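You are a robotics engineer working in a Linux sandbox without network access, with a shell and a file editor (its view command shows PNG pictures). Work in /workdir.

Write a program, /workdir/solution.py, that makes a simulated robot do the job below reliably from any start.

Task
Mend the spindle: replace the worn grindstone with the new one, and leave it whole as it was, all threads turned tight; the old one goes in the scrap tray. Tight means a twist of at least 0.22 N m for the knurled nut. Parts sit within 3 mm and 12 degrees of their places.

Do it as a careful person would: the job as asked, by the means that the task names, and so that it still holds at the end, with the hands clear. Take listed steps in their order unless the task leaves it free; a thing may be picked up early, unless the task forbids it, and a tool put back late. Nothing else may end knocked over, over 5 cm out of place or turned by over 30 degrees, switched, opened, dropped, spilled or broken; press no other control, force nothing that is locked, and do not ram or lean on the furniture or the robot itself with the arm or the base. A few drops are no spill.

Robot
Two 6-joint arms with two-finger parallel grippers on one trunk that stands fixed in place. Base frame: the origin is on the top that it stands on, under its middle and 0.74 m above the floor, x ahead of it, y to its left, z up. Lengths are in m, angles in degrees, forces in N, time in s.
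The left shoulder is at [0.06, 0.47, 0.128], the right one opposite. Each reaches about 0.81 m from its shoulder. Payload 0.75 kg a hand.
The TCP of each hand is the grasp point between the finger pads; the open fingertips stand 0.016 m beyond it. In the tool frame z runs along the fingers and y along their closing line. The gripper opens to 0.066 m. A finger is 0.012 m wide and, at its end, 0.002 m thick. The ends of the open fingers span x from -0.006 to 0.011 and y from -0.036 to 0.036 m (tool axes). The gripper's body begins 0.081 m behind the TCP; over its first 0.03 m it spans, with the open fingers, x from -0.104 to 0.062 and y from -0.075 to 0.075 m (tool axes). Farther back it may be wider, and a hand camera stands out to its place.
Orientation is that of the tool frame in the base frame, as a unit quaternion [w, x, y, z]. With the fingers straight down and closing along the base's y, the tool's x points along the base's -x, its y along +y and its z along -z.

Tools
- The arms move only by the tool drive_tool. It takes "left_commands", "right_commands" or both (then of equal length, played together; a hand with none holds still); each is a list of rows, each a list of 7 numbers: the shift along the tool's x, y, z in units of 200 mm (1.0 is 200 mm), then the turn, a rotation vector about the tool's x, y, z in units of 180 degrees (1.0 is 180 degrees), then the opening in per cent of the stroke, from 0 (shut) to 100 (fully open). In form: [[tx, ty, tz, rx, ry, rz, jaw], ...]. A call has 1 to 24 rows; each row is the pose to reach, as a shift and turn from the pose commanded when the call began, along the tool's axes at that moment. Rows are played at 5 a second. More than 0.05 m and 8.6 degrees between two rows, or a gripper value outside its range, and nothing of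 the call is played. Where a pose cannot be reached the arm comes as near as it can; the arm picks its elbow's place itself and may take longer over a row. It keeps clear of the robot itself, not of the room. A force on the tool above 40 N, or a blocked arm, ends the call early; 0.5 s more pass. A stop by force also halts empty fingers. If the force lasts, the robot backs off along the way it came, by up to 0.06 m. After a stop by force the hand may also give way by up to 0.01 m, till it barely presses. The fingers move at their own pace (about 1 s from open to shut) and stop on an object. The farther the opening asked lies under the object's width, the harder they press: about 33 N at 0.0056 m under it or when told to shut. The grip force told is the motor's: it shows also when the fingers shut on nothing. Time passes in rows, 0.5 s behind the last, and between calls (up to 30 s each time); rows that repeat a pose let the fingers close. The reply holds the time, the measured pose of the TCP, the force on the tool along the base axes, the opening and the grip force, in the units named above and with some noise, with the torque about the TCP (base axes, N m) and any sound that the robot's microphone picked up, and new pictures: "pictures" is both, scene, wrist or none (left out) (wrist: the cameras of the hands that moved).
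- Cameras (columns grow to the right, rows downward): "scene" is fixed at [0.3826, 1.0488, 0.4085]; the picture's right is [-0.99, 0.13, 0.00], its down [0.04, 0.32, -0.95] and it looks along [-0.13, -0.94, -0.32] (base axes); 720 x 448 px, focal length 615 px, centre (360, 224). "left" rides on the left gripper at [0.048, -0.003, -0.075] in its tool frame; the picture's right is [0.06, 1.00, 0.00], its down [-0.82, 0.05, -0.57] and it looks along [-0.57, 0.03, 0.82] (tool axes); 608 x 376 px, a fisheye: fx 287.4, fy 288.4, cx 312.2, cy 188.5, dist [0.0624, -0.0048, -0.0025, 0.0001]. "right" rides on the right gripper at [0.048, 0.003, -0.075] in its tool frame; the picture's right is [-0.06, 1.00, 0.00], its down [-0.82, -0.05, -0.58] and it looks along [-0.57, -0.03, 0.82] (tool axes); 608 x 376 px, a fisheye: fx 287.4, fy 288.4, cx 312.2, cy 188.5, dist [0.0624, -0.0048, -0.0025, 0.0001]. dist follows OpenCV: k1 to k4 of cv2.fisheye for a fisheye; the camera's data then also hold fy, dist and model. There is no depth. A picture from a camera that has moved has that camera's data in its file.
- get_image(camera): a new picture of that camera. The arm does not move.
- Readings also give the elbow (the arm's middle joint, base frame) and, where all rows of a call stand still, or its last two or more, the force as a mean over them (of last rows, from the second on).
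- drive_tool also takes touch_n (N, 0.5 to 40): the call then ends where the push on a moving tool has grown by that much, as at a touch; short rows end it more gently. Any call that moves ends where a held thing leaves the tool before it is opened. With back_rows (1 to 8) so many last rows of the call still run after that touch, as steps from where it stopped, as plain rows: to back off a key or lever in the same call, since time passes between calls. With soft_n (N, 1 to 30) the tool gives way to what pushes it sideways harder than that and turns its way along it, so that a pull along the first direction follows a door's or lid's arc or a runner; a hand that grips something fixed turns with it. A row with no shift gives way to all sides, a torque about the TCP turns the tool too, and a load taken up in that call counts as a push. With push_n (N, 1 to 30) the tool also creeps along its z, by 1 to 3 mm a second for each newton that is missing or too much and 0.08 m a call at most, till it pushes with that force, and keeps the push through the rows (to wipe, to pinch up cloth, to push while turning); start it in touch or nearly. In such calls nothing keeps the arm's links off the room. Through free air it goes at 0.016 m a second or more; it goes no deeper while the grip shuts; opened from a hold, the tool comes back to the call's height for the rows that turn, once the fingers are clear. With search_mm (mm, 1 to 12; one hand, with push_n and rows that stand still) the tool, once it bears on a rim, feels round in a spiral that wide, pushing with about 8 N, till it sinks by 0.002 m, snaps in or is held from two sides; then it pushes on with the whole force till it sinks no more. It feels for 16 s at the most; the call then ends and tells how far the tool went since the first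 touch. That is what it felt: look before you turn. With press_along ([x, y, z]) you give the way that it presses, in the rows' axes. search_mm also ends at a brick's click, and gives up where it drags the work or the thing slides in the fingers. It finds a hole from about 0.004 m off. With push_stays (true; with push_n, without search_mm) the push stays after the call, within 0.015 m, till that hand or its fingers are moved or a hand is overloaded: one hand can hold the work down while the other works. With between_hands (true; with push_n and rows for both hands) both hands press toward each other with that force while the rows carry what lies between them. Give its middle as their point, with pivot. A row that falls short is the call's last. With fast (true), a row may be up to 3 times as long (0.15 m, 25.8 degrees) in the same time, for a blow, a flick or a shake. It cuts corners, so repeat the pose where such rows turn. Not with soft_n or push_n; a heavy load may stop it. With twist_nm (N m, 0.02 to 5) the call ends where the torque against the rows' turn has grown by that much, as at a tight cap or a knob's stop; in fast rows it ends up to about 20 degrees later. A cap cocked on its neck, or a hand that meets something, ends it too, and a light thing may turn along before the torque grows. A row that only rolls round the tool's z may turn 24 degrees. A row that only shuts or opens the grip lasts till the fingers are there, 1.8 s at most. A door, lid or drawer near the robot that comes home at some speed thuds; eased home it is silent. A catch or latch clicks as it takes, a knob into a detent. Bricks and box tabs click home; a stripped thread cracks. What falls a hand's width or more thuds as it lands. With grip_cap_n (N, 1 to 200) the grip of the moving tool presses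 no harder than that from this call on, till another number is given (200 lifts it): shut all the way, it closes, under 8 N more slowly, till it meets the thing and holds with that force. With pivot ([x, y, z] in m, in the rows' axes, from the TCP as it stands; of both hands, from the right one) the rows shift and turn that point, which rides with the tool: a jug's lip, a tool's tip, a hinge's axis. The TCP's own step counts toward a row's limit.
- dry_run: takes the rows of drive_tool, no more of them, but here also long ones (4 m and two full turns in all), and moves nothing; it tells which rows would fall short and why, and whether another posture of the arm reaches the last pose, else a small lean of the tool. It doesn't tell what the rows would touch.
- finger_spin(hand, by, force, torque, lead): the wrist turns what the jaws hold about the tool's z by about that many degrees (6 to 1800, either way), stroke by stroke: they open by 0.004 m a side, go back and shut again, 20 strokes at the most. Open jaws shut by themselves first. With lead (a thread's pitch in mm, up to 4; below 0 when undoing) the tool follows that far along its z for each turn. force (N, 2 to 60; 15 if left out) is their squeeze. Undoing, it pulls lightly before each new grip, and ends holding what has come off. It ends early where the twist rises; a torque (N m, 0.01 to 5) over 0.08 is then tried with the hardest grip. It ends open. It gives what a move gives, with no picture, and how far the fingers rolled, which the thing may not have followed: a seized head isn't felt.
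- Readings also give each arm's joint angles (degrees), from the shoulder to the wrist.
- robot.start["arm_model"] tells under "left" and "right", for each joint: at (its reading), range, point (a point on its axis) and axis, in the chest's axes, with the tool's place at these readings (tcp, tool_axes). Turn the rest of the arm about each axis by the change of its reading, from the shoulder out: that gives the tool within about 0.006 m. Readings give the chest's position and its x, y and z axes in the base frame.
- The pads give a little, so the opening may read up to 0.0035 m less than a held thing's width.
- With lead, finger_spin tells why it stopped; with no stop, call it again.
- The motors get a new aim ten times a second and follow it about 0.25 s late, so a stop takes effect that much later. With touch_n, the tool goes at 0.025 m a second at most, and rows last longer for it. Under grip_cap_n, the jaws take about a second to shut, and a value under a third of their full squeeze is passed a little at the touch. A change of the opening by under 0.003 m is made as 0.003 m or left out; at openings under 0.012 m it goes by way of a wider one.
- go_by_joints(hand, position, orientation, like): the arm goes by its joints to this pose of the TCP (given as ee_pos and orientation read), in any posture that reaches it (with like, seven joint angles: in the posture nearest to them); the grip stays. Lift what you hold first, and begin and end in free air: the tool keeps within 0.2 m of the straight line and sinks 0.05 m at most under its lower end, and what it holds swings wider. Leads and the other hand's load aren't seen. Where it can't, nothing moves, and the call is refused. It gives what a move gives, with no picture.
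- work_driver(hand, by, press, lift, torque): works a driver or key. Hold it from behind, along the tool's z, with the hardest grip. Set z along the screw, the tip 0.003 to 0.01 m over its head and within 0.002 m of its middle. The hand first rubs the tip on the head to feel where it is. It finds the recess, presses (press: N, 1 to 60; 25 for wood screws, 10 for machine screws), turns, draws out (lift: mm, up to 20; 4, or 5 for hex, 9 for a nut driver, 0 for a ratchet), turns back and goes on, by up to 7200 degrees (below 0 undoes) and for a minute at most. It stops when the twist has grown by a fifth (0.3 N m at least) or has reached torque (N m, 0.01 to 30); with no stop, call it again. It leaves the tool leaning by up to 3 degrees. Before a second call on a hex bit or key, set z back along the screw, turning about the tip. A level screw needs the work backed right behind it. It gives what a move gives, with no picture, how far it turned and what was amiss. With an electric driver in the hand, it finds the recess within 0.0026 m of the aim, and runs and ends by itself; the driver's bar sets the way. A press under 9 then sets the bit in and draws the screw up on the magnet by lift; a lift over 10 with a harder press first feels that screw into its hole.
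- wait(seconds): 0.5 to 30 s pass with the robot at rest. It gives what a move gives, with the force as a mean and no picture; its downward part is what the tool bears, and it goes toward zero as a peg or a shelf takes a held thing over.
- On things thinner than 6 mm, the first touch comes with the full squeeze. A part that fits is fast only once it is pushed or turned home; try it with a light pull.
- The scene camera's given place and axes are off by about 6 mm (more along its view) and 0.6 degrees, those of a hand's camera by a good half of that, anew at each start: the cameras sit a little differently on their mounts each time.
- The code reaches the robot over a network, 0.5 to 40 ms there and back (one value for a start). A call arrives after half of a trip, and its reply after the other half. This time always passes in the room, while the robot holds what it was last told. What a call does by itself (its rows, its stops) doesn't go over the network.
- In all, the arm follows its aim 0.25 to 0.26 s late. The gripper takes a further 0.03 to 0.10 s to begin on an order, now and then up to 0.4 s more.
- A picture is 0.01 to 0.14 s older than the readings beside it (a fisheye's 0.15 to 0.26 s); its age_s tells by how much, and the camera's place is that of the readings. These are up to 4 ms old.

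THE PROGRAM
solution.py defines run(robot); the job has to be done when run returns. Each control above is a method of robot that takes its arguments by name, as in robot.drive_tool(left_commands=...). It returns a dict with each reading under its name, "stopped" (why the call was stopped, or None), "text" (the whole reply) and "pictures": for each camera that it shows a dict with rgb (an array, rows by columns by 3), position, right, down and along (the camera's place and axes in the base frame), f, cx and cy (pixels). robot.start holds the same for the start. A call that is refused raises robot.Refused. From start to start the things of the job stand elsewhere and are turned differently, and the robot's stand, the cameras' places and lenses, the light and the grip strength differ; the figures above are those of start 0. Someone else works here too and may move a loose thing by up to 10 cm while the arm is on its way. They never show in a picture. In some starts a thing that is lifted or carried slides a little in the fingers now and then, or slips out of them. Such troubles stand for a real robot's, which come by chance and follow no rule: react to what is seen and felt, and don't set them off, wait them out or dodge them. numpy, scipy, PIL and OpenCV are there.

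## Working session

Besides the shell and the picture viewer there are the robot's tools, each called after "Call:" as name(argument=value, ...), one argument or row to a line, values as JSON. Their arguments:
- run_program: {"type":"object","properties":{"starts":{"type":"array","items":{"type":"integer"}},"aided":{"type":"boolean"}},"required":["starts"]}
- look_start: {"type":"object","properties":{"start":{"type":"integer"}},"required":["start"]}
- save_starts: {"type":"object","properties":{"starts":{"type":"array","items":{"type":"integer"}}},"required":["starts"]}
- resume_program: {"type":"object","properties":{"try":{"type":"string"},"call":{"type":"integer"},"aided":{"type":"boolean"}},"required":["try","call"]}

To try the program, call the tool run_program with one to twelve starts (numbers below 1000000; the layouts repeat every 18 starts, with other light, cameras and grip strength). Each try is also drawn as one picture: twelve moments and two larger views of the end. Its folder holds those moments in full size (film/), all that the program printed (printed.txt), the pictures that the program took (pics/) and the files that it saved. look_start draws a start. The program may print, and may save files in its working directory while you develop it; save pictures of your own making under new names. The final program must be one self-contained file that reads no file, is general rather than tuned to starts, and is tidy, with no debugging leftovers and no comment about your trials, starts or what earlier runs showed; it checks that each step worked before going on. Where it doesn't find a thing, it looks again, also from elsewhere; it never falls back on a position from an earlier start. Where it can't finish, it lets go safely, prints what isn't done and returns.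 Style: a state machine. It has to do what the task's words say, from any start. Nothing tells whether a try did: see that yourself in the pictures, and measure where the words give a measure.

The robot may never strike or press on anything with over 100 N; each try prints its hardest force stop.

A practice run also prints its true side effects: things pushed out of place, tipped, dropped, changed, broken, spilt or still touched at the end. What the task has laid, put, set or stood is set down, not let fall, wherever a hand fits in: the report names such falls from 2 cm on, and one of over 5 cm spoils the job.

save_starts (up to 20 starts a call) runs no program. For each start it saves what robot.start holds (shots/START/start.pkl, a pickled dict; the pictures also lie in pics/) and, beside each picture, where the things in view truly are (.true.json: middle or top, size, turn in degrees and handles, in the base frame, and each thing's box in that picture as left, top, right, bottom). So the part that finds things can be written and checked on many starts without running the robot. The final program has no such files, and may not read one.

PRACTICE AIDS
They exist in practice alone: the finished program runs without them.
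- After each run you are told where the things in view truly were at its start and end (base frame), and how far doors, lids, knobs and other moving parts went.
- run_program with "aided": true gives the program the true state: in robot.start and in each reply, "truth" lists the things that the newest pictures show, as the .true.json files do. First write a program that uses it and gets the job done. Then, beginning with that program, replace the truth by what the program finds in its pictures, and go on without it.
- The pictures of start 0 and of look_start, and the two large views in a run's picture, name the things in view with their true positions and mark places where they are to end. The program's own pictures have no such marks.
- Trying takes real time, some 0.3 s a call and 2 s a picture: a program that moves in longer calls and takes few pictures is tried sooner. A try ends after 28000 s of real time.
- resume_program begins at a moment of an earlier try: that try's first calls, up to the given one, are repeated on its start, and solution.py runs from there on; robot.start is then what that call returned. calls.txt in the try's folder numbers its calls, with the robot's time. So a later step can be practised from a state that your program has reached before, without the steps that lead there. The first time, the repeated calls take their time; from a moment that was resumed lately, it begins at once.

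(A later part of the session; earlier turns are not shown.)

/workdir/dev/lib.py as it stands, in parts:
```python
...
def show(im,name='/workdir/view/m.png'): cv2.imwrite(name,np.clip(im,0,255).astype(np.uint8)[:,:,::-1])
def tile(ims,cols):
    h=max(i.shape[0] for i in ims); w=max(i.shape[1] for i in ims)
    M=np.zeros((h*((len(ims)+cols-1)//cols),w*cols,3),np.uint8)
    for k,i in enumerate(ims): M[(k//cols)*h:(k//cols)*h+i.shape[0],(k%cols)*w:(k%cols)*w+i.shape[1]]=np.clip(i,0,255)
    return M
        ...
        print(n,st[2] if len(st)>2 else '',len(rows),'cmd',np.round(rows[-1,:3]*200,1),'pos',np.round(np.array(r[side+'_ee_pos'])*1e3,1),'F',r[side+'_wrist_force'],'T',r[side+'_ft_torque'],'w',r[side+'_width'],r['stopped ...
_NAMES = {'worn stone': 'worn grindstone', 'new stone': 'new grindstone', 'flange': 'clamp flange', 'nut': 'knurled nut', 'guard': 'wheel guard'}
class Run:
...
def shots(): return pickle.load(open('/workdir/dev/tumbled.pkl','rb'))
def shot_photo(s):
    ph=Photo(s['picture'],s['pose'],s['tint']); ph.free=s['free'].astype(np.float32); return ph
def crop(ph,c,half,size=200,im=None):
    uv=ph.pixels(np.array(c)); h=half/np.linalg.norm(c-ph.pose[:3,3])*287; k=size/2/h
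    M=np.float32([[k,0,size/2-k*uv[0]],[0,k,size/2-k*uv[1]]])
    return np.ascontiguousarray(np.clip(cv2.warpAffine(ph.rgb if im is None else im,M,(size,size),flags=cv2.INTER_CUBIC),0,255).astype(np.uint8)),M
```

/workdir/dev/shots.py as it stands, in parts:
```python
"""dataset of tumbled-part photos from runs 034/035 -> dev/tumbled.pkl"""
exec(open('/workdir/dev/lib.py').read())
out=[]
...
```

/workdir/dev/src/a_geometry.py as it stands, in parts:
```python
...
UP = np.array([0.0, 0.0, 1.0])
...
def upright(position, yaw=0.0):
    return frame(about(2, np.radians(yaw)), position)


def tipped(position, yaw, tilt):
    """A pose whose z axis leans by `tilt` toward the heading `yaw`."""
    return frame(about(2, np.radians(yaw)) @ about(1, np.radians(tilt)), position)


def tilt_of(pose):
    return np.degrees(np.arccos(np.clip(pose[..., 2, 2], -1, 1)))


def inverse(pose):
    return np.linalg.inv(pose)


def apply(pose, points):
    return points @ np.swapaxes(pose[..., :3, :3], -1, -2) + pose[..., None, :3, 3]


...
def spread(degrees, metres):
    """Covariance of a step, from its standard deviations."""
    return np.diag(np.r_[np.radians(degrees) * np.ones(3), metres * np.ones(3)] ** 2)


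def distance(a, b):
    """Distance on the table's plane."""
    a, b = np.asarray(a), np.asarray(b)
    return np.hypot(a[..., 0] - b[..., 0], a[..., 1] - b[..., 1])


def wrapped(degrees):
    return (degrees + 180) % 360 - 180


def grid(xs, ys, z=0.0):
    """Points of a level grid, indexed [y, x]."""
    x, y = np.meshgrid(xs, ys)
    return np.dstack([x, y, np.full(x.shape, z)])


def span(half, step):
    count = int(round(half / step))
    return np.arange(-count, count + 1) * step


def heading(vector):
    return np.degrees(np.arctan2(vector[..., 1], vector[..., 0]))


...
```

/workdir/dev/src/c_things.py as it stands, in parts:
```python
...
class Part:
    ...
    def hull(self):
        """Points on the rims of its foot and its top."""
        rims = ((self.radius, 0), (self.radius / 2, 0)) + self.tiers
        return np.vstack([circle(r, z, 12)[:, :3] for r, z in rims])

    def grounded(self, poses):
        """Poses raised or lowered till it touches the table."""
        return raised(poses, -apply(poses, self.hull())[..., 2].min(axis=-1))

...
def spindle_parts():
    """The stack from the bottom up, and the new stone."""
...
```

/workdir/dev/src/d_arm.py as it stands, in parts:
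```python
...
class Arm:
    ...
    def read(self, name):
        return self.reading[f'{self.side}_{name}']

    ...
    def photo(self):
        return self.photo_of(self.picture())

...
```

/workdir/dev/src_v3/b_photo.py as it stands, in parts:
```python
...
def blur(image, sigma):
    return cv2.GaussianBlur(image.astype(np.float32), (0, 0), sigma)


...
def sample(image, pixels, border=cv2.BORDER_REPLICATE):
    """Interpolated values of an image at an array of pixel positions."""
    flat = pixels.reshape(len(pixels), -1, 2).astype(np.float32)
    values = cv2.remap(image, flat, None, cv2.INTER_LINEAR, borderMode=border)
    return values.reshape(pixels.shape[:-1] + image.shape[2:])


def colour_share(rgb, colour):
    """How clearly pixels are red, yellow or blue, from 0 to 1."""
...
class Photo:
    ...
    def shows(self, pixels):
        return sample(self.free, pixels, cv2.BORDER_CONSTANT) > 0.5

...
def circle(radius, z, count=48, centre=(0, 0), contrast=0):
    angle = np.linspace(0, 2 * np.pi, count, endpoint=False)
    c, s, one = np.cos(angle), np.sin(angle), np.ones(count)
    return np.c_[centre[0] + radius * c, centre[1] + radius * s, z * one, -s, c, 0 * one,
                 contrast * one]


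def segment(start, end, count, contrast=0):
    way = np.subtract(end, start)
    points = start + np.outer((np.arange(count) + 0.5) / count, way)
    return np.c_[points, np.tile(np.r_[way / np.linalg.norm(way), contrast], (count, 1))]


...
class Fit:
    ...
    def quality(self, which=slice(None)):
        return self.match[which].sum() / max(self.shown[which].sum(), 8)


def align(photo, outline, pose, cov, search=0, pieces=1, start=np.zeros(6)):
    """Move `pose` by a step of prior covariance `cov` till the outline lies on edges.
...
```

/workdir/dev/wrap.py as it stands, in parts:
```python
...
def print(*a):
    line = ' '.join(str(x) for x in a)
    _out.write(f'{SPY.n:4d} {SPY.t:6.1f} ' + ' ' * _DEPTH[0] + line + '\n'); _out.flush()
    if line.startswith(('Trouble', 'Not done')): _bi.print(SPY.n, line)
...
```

View /workdir/view/m.png

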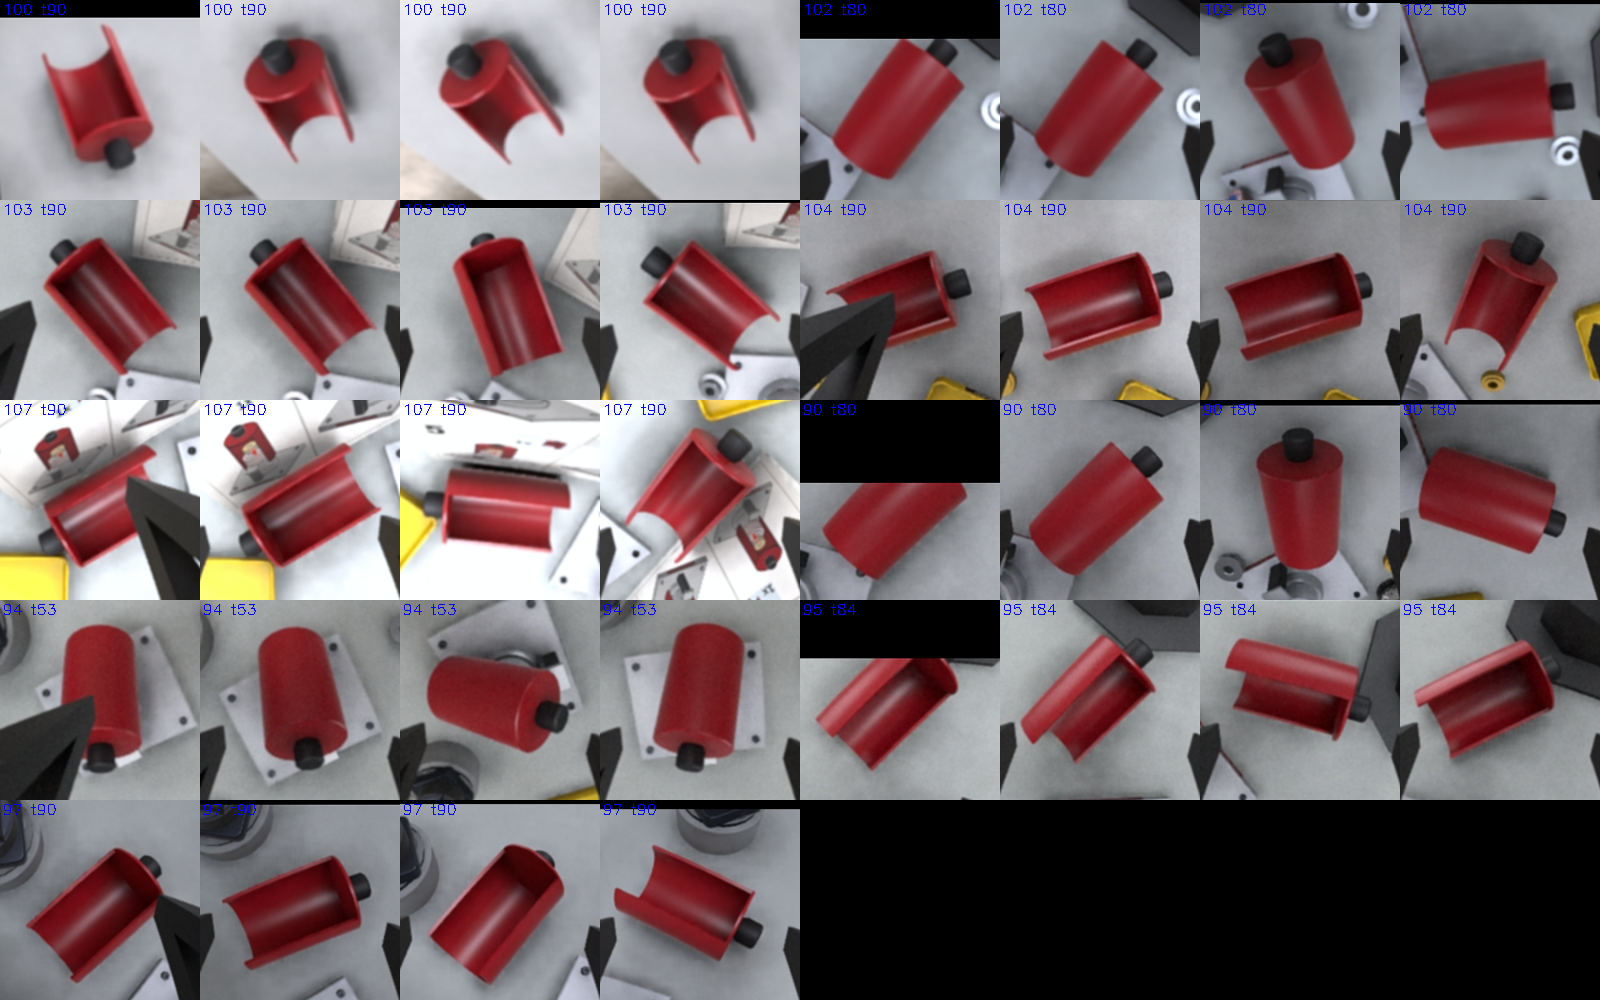

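```bash
cd /workdir && cat > /tmp/t5.py <<'E'
exec(open('/workdir/dev/lib.py').read())
S=[s for s in shots() if s['part'] not in('guard','nut')]; ims=[]
S.sort(key=lambda s:s['part'])
for s in S:
    if s['part']!='flange' and s['n']%2: continue
    im,_=crop(shot_photo(s),s['truth']['centre'],.035 if s['part']=='flange' else .05,132); cv2.putText(im,f"{s['run'][9:]} t{s['truth']['tilt']}",(2,12),0,.45,(255,0,0),1); ims.append(im)
print(len(ims)); show(tile(ims,12))
E
python3 /tmp/t5.py
```

```text
67
```

View /workdir/view/m.png

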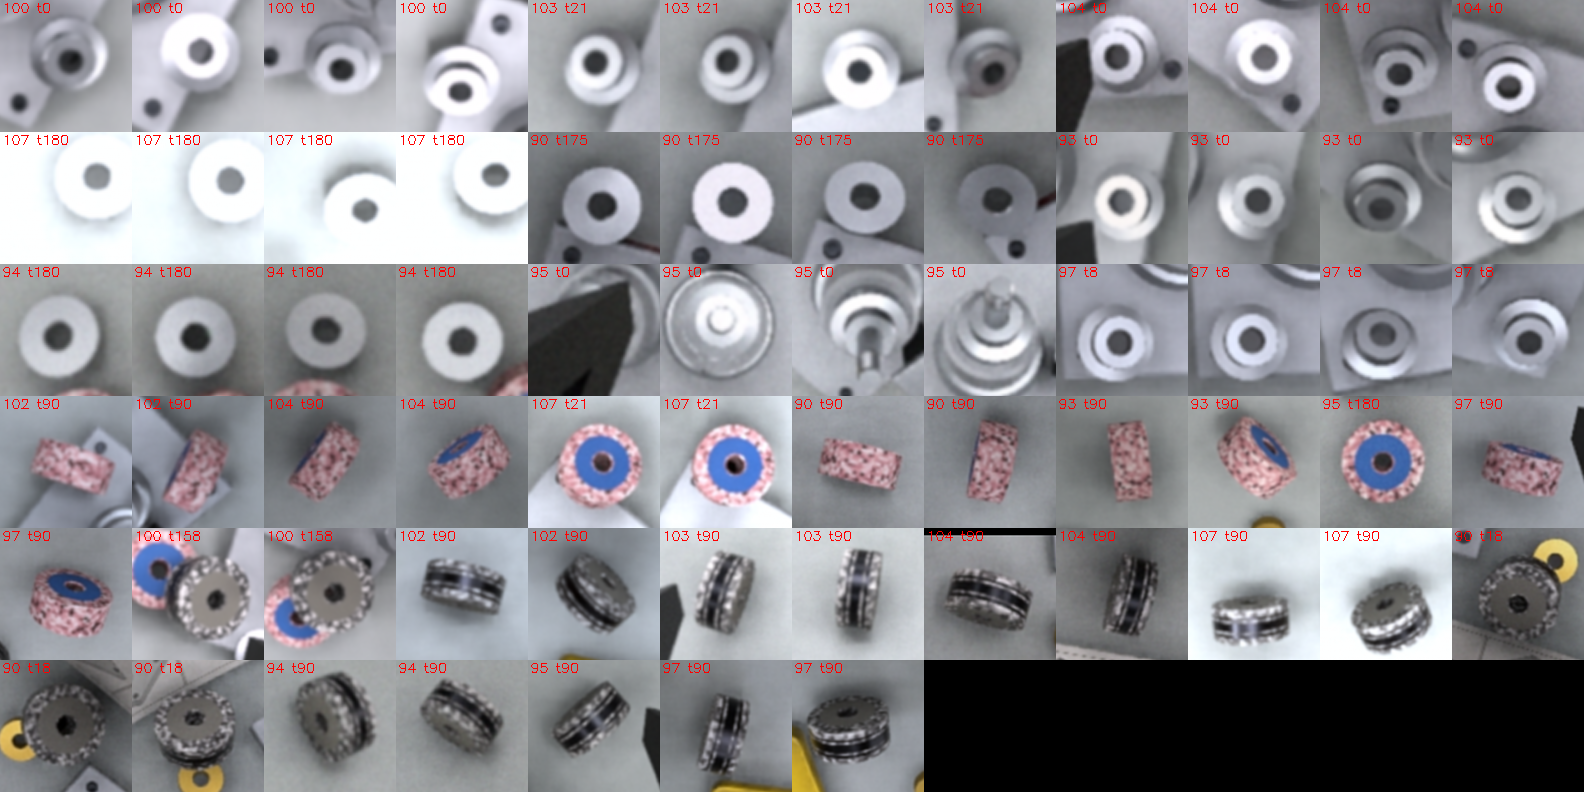

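```bash
cd /workdir && cat > dev/lying.py <<'E'
SOLIDS={'worn stone':((0.029,0,0.025),),'new stone':((0.029,0,0.025),),'flange':((0.02,0,0.0045),(0.0135,0.0045,0.0137)),
        'nut':((0.0167,0.0035,0.014),(0.012,0,0.0035)),'guard':((0.0385,0,0.1112),(0.013,0.114,0.1336))}
MARKS={'worn stone':(0.0201,0.0067),'new stone':(0.0201,0.0067),'flange':(0.0066,),'nut':(0.0063,),'guard':()}
HUE={'worn stone':'dark','new stone':'pink','flange':None,'nut':'yellow','guard':'red'}
TILTS={'worn stone':(0,20,90),'new stone':(0,20,90),'flange':(0,25,125,150,180),'nut':(0,25,90,155,180),'guard':(0,25,55,80,90)}

def unhidden2(outline, eye, solids):
    points = outline[:, :3]
    sight = eye - points
    nearest = -(points * sight)[:, :2].sum(axis=1) / (sight[:, :2] ** 2).sum(axis=1)
    hidden, own = np.zeros(len(points), bool), distance(points, [0, 0])
    for radius, bottom, top in solids:
        enter, leave = np.sort((np.c_[[bottom + 0.001, top - 0.001]] - points[:, 2]) / sight[:, 2], axis=0)
        share = np.clip(nearest, np.maximum(enter, 0), leave)
        passing = distance(points + share[:, None] * sight, [0, 0])
        hidden |= (leave > 0) & (passing < radius + np.where(own > radius + 0.001, 0.001, -1e-4))
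    return outline[~hidden]

def all_edges(part, eye):
    solids=SOLIDS[part.name]
    circles=[(r,z) for r,*ends in solids for z in ends]+[(r,z) for r in MARKS[part.name] for z in (0,part.height)]
    edges=[circle(r,z,12+int(1500*r)) for r,z in circles]
    for r,bottom,top in solids:
        for side in (-1,1) if distance(eye,[0,0])>1.5*r else ():
            a=np.arctan2(eye[1],eye[0])+side*np.arccos(r/distance(eye,[0,0]))
            x,y=r*np.cos(a),r*np.sin(a)
            edges.append(segment([x,y,bottom],[x,y,top],int((top-bottom)/0.003)+1))
    return unhidden2(np.vstack(edges),eye,solids)

def likeness(photo, hue):
    rgb=blur(photo.rgb,1.5)
    if hue=='dark':
        grey=rgb.mean(axis=2); return np.clip((0.9-grey/np.median(grey[photo.free>0]))/0.2,0,1).astype(np.float32)
    if hue=='pink': return np.maximum(colour_share(rgb,'red'),colour_share(rgb,'blue'))
    return colour_share(rgb,hue)

def blobs(photo, part, near, reach, like):
    cell=0.002; size=np.cbrt(part.radius**2*part.height)
    points=grid(*[span(reach+0.05,cell)]*2,part.radius*0.7)+near*[1,1,0]
    pixels=photo.pixels(points); m=sample(like,pixels)*photo.shows(pixels)
    score=blur(m,0.6*size/cell)-blur(m,1.5*size/cell)
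    peaks=(score==cv2.dilate(score,np.ones((15,15))))&(score>0.1)&(distance(points,near)<reach)
    return [(s,p) for s,p in sorted(zip(score[peaks],points[peaks]),key=lambda f:-f[0])[:3]]

def fit_any(photo, part, pose, cov, search=0):
    middle=upright(part.height/2*UP); pose=pose@middle
    for s in (search,0):
        outline=all_edges(part,apply(inverse(pose@inverse(middle)),photo.pose[None,:3,3])[0]); outline[:,2]-=part.height/2
        fit=align(photo,outline,pose,cov,s); pose=fit.pose
    return pose@inverse(middle),fit,outline

def inner(part):
    r,b,t=SOLIDS[part.name][0]
    return np.vstack([circle(r-0.002,z,12)[:,:3] for z in np.linspace(b+.002,t-.002,3)])

def hypotheses(photo, part, point, like):
    out=[]; soft=blur(like,2)
    step=np.cbrt(part.radius**2*part.height)/10
    shifts=grid(span(5*step,step),span(5*step,step)).reshape(-1,3)
    for tilt in TILTS[part.name]:
        yaws=np.arange(0,360,10 if tilt%180 else 360)
        poses=part.grounded(tipped(np.zeros(3),yaws,tilt)@upright(-part.height/2*UP))
        pts=apply(poses,inner(part))
        # keep the middle on the line of sight
        mid=apply(poses,[part.height/2*UP])[0,0,2]; eye=photo.pose[:3,3]; at=(eye+(point-eye)*(eye[2]-mid)/(eye[2]-point[2]))*[1,1,0]
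        px=photo.pixels(pts[:,None]+(at+shifts)[:,None]); px=px.reshape(len(yaws),-1,2)
        shown=photo.shows(px); sc=np.where(shown,sample(soft,px),0.6).reshape(len(yaws),len(shifts),-1).mean(axis=2)
        best=sc.max(axis=1); k=sc.argmax(axis=1)
        for _ in range(2 if tilt%180 else 1):
            y=np.argmax(best); out.append((best[y],upright(at+shifts[k[y]])@poses[y])); best=np.where(abs(wrapped(yaws-yaws[y]))<90,-1,best)
    return out

def find_any(photo, part, near, reach, verbose=False):
    like=likeness(photo,HUE[part.name]); found=[]
    for s,point in blobs(photo,part,near,reach,like):
        hs=hypotheses(photo,part,point,like); top=max(h[0] for h in hs)
        for sc,pose in hs:
            if sc<0.5 or sc<top-0.25: continue
            p,fit,outline=fit_any(photo,part,pose,spread([6,6,0.1],0.004),8)
            px=photo.pixels(apply(p,inner(part))); inside=np.where(photo.shows(px[None]),sample(like,px[None]),.6).mean()
            score=(fit.match.sum()-0.3*fit.shown.sum())*inside
            found.append((score,p,fit,outline,inside))
            if verbose: print('   blob %.2f t0 %.0f y0 %.0f pre %.2f -> t %.0f y %.0f z %.0f q %.2f n %d in %.2f score %.1f'%(s,tilt_of(pose),heading(pose[:3,2]),sc,tilt_of(p),heading(p[:3,2]),1e3*apply(p,part.hull())[:,2].min(),fit.quality(),fit.shown.sum(),inside,score))
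    return max(found,key=lambda f:f[0]) if found else None
E
cat > /tmp/t6.py <<'E'
exec(open('/workdir/dev/lib.py').read()); exec(open('/workdir/dev/lying.py').read())
import time
parts={p.name:p for p in spindle_parts()}
name=sys.argv[1]; part=parts[name]; ims=[]; t0=time.time()
for s in [s for s in shots() if s['part']==name][int(sys.argv[2]) if len(sys.argv)>2 else 0:][:48]:
    ph=shot_photo(s); c=np.array(s['truth']['centre']); r=find_any(ph,part,c+[.02,.02,0],.06)
    im,M=crop(ph,c,.1 if name=='guard' else part.radius*1.8,200)
    txt=f"{s['run'][9:]}/{s['n']} t{s['truth']['tilt']}"
    if r:
        score,p,fit,outline,inside=r; uv=ph.pixels(apply(fit.pose,outline[:,:3]))@M[:,:2].T+M[:,2]
        for u,m in zip(uv,fit.match): cv2.circle(im,tuple(int(round(x)) for x in u),1,(0,255,0) if m>.3 else (255,0,255),-1)
        e=1e3*(fit.pose[:3,3]-c); cv2.putText(im,"t%.0f y%.0f q%.2f e%.0f,%.0f,%.0f"%(tilt_of(p),heading(p[:3,2]),fit.quality(),*e),(2,195),0,.42,(0,0,255),1)
    cv2.putText(im,txt,(2,14),0,.5,(0,0,255),1); ims.append(im)
print(time.time()-t0); show(tile(ims,8))
E
python3 /tmp/t6.py guard
```

```text
31.377248287200928
```

View /workdir/view/m.png

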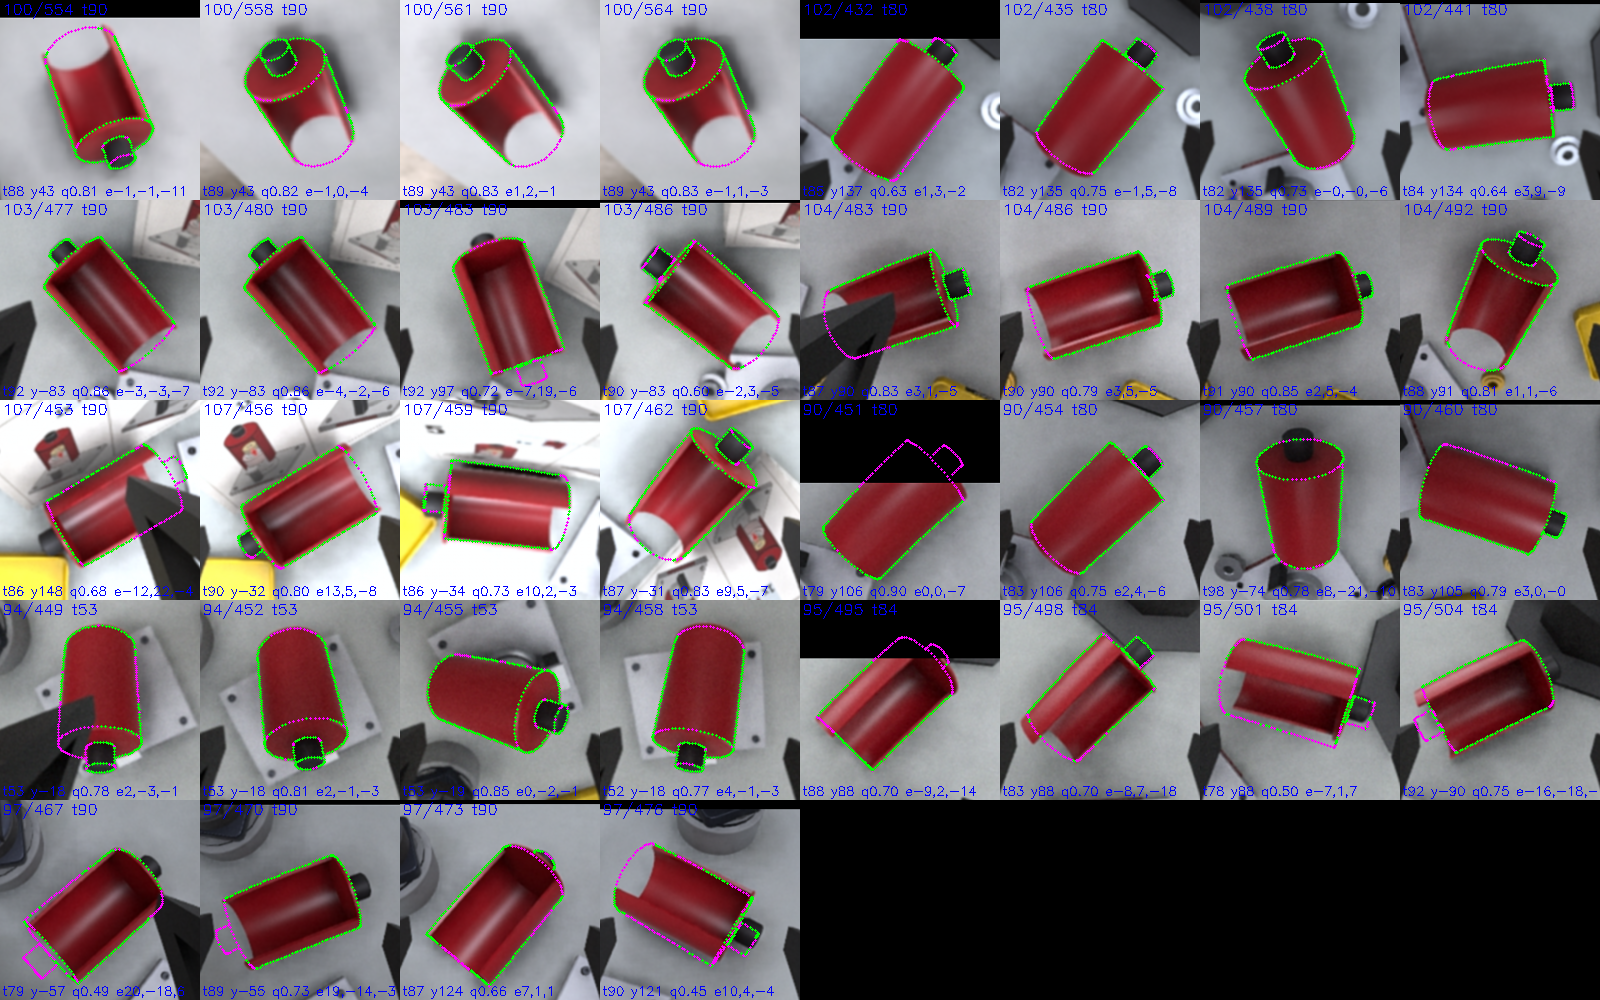

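```bash
cd /workdir && python3 /tmp/t6.py nut 24
```

```text
36.40689182281494
```

View /workdir/view/m.png

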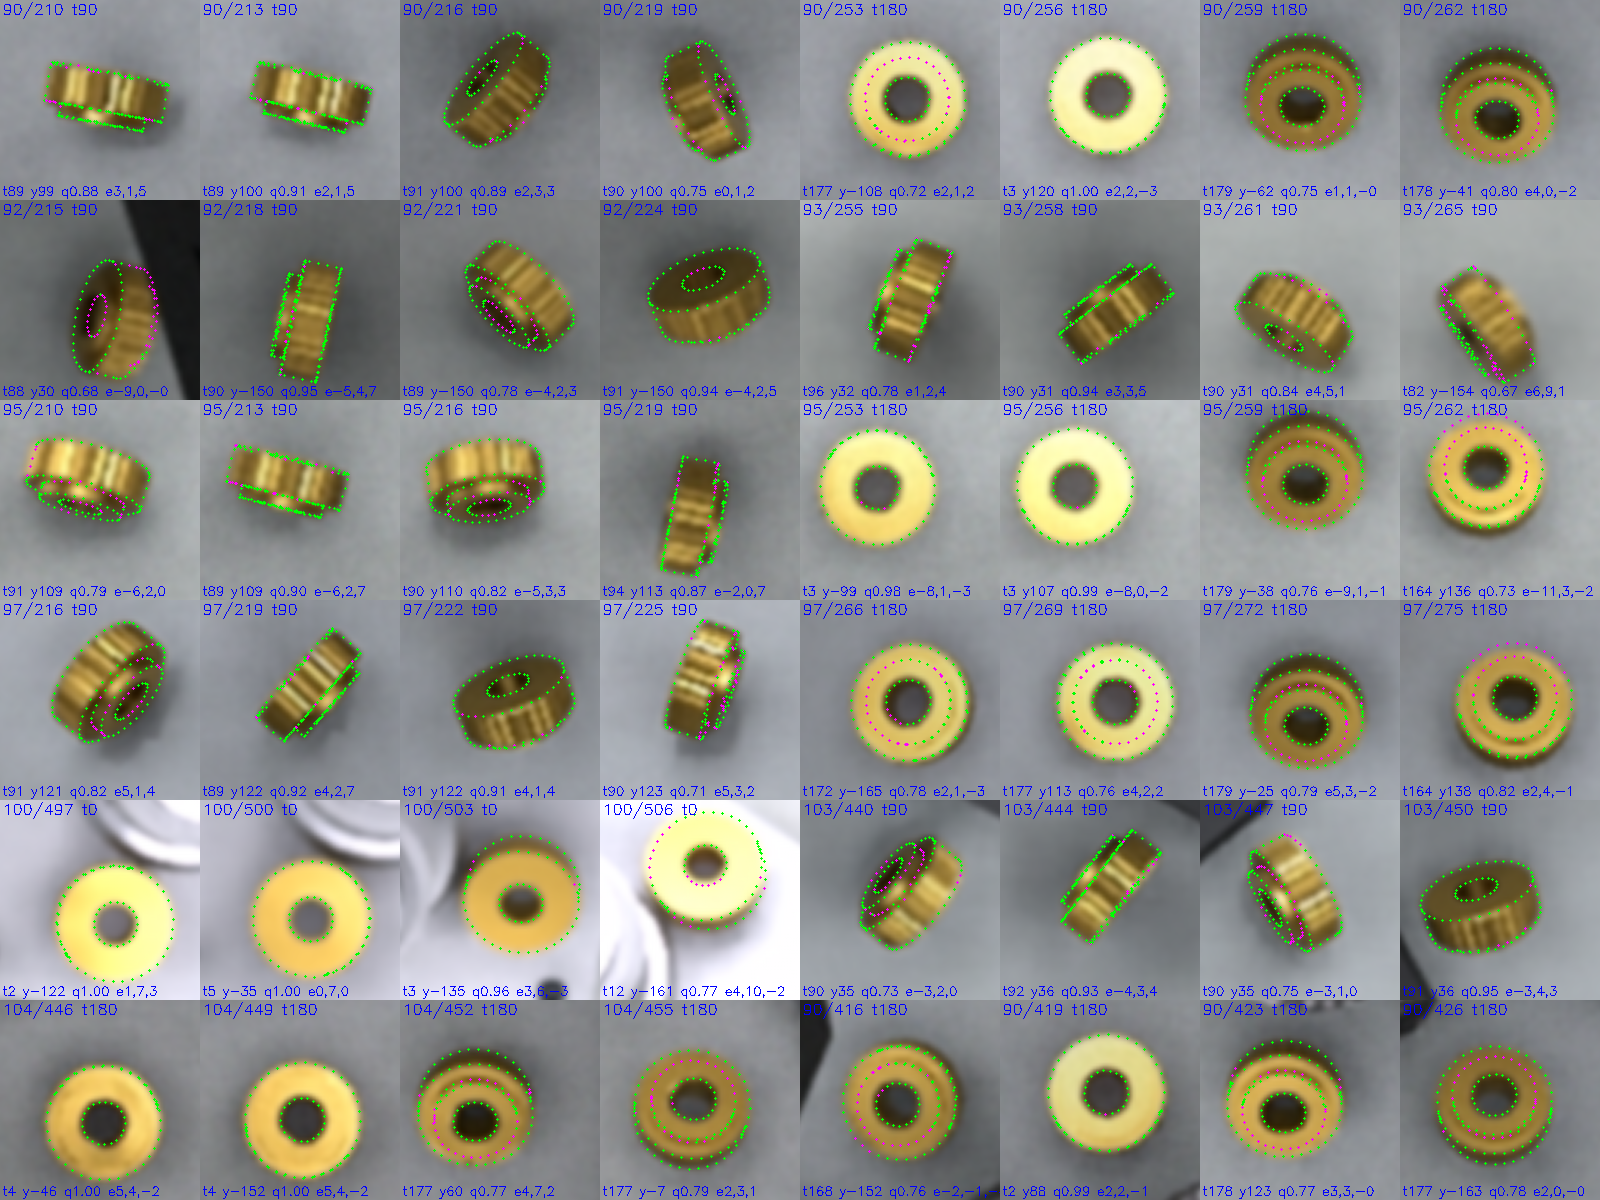

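```bash
cd /workdir && python3 /tmp/t6.py "worn stone" && cp view/m.png view/m2.png && python3 /tmp/t6.py "new stone" && python3 -c "
import cv2,numpy as np
a=cv2.imread('/workdir/view/m2.png');b=cv2.imread('/workdir/view/m.png');m=np.vstack([a,b]);cv2.imwrite('/workdir/view/m.png',m);print(m.shape)"
```

```text
21.890260696411133
6.0823469161987305
(1800, 1600, 3)
```

View /workdir/view/m.png

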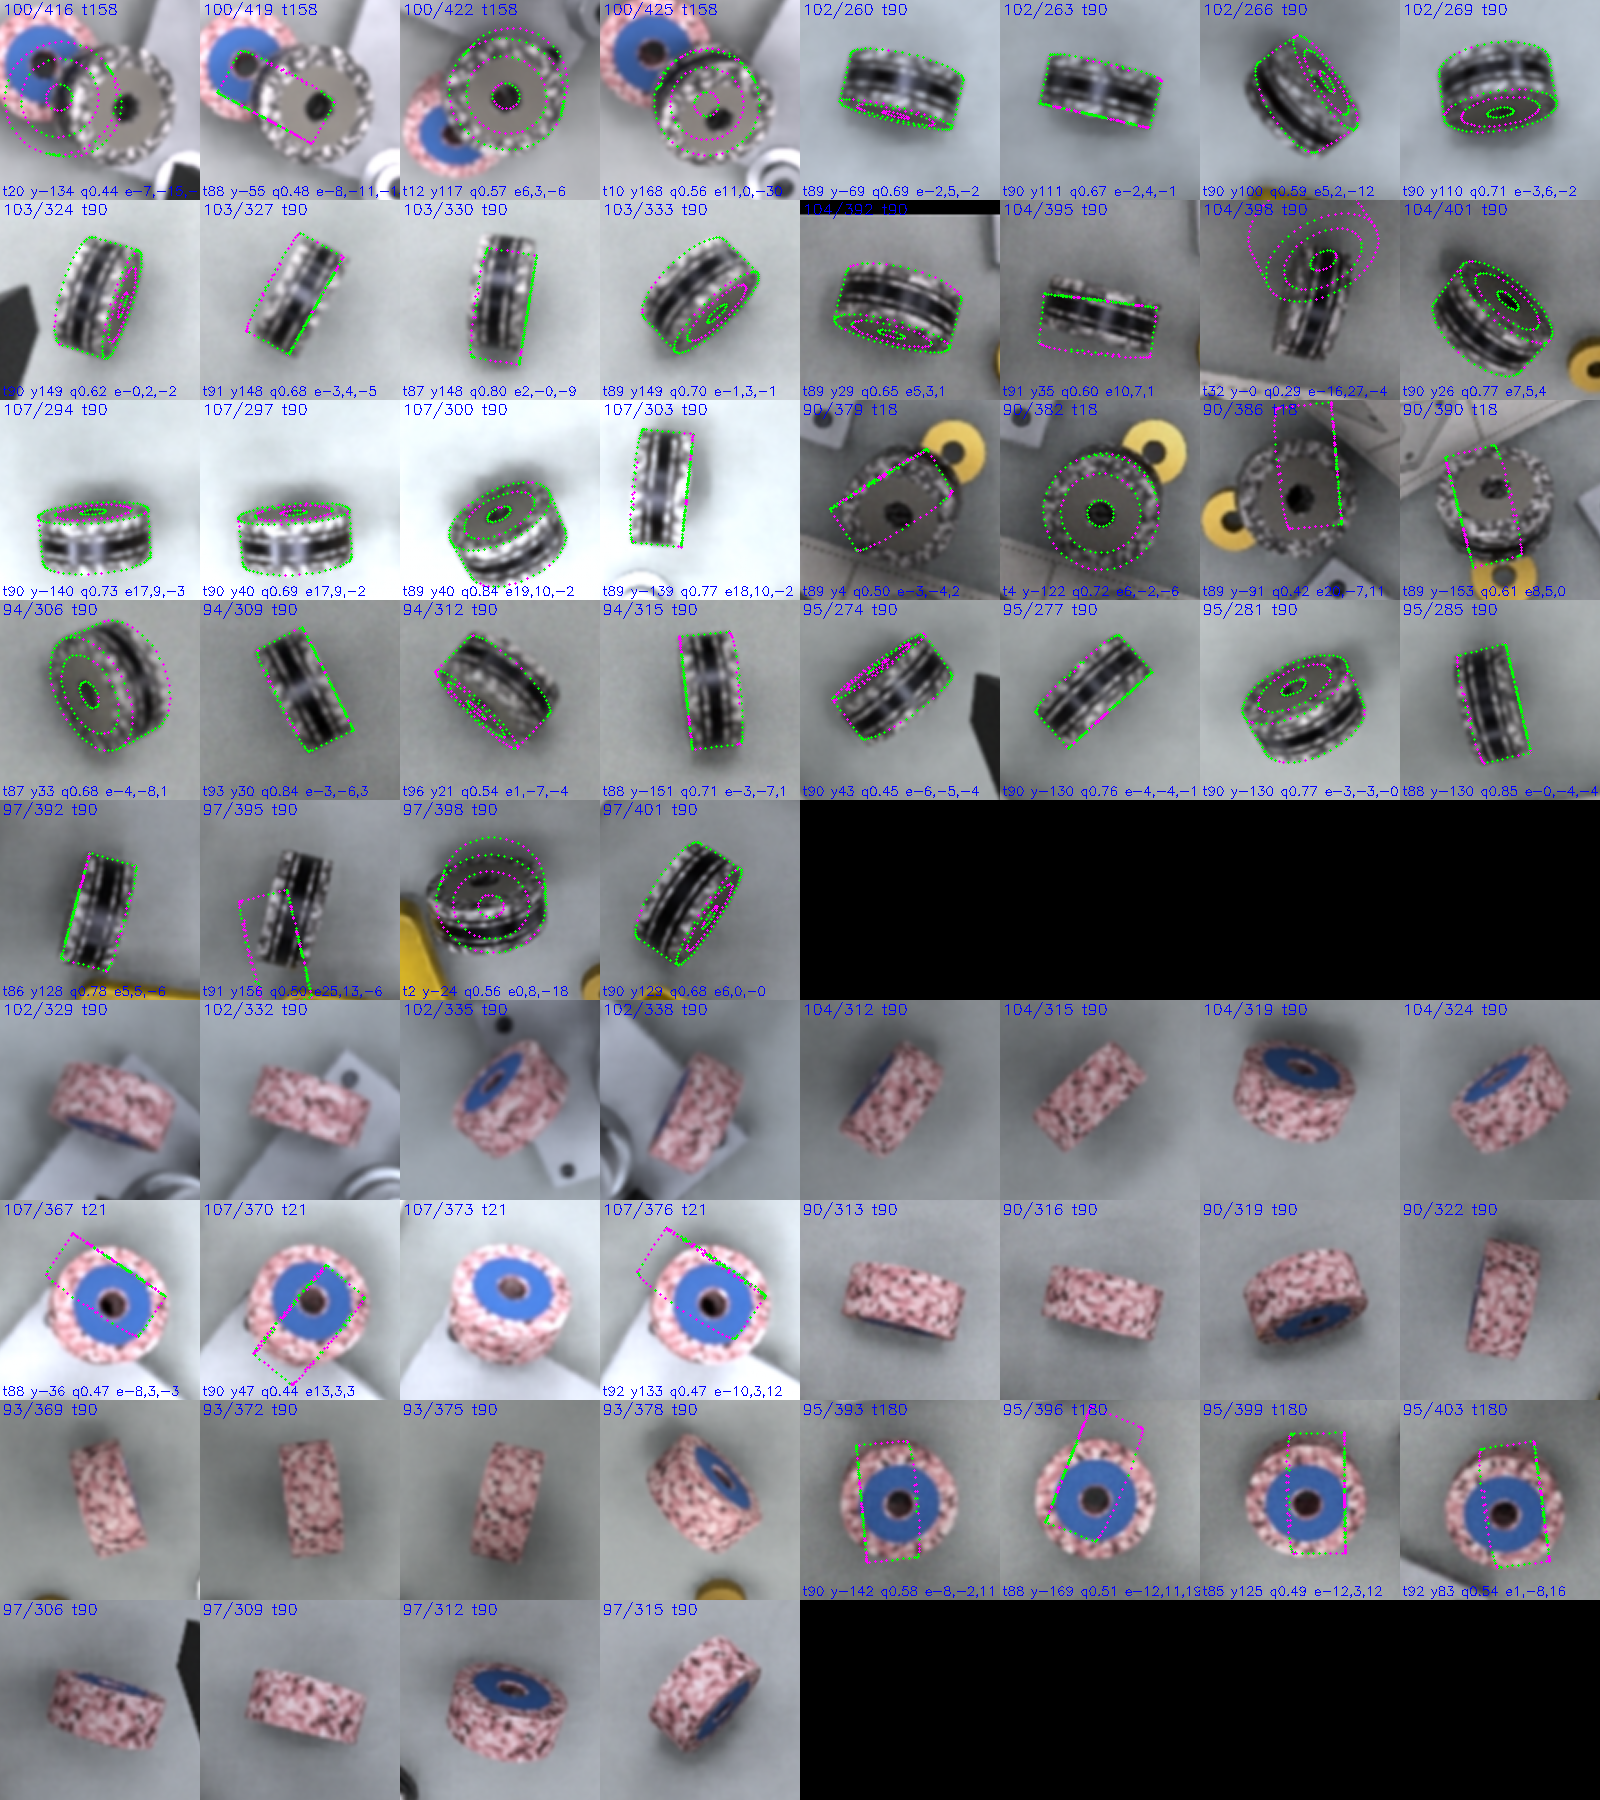

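```bash
cd /workdir && cat > /tmp/t7.py <<'E'
exec(open('/workdir/dev/lib.py').read())
def morphed(image, operation, size):
    return cv2.morphologyEx(image, operation, cv2.getStructuringElement(cv2.MORPH_ELLIPSE, (size, size)))
def like(ph,name):
    rgb=blur(ph.rgb,1.2); r,g,b=np.moveaxis(rgb,-1,0); grey=ph.rgb.mean(axis=2)
    if name=='new stone':
        m=np.maximum(np.clip(((r-g-np.maximum(g-b,0))/(r+15)-0.03)/0.06,0,1),colour_share(rgb,'blue'))
        return morphed(np.float32(m),cv2.MORPH_CLOSE,7)
    ref=morphed(grey,cv2.MORPH_CLOSE,9); low=morphed(grey,cv2.MORPH_OPEN,9)
    rough=np.clip(((ref-low)/(ref+10)-0.08)/0.12,0,1)
    dark=np.clip((0.8-grey/np.median(grey[ph.free>0]))/0.2,0,1)
    m=np.float32(np.maximum(rough,dark))*ph.free
    return morphed(morphed(m,cv2.MORPH_CLOSE,7),cv2.MORPH_OPEN,7)
ims=[]
for s in [s for s in shots() if 'stone' in s['part']][::3]:
    ph=shot_photo(s); c=np.array(s['truth']['centre'])
    ims+=[crop(ph,c,.08,130)[0],crop(ph,c,.08,130,np.dstack([like(ph,s['part'])*255]*3))[0]]
show(tile(ims,12))
E
python3 /tmp/t7.py
```

```text
(no output)
```

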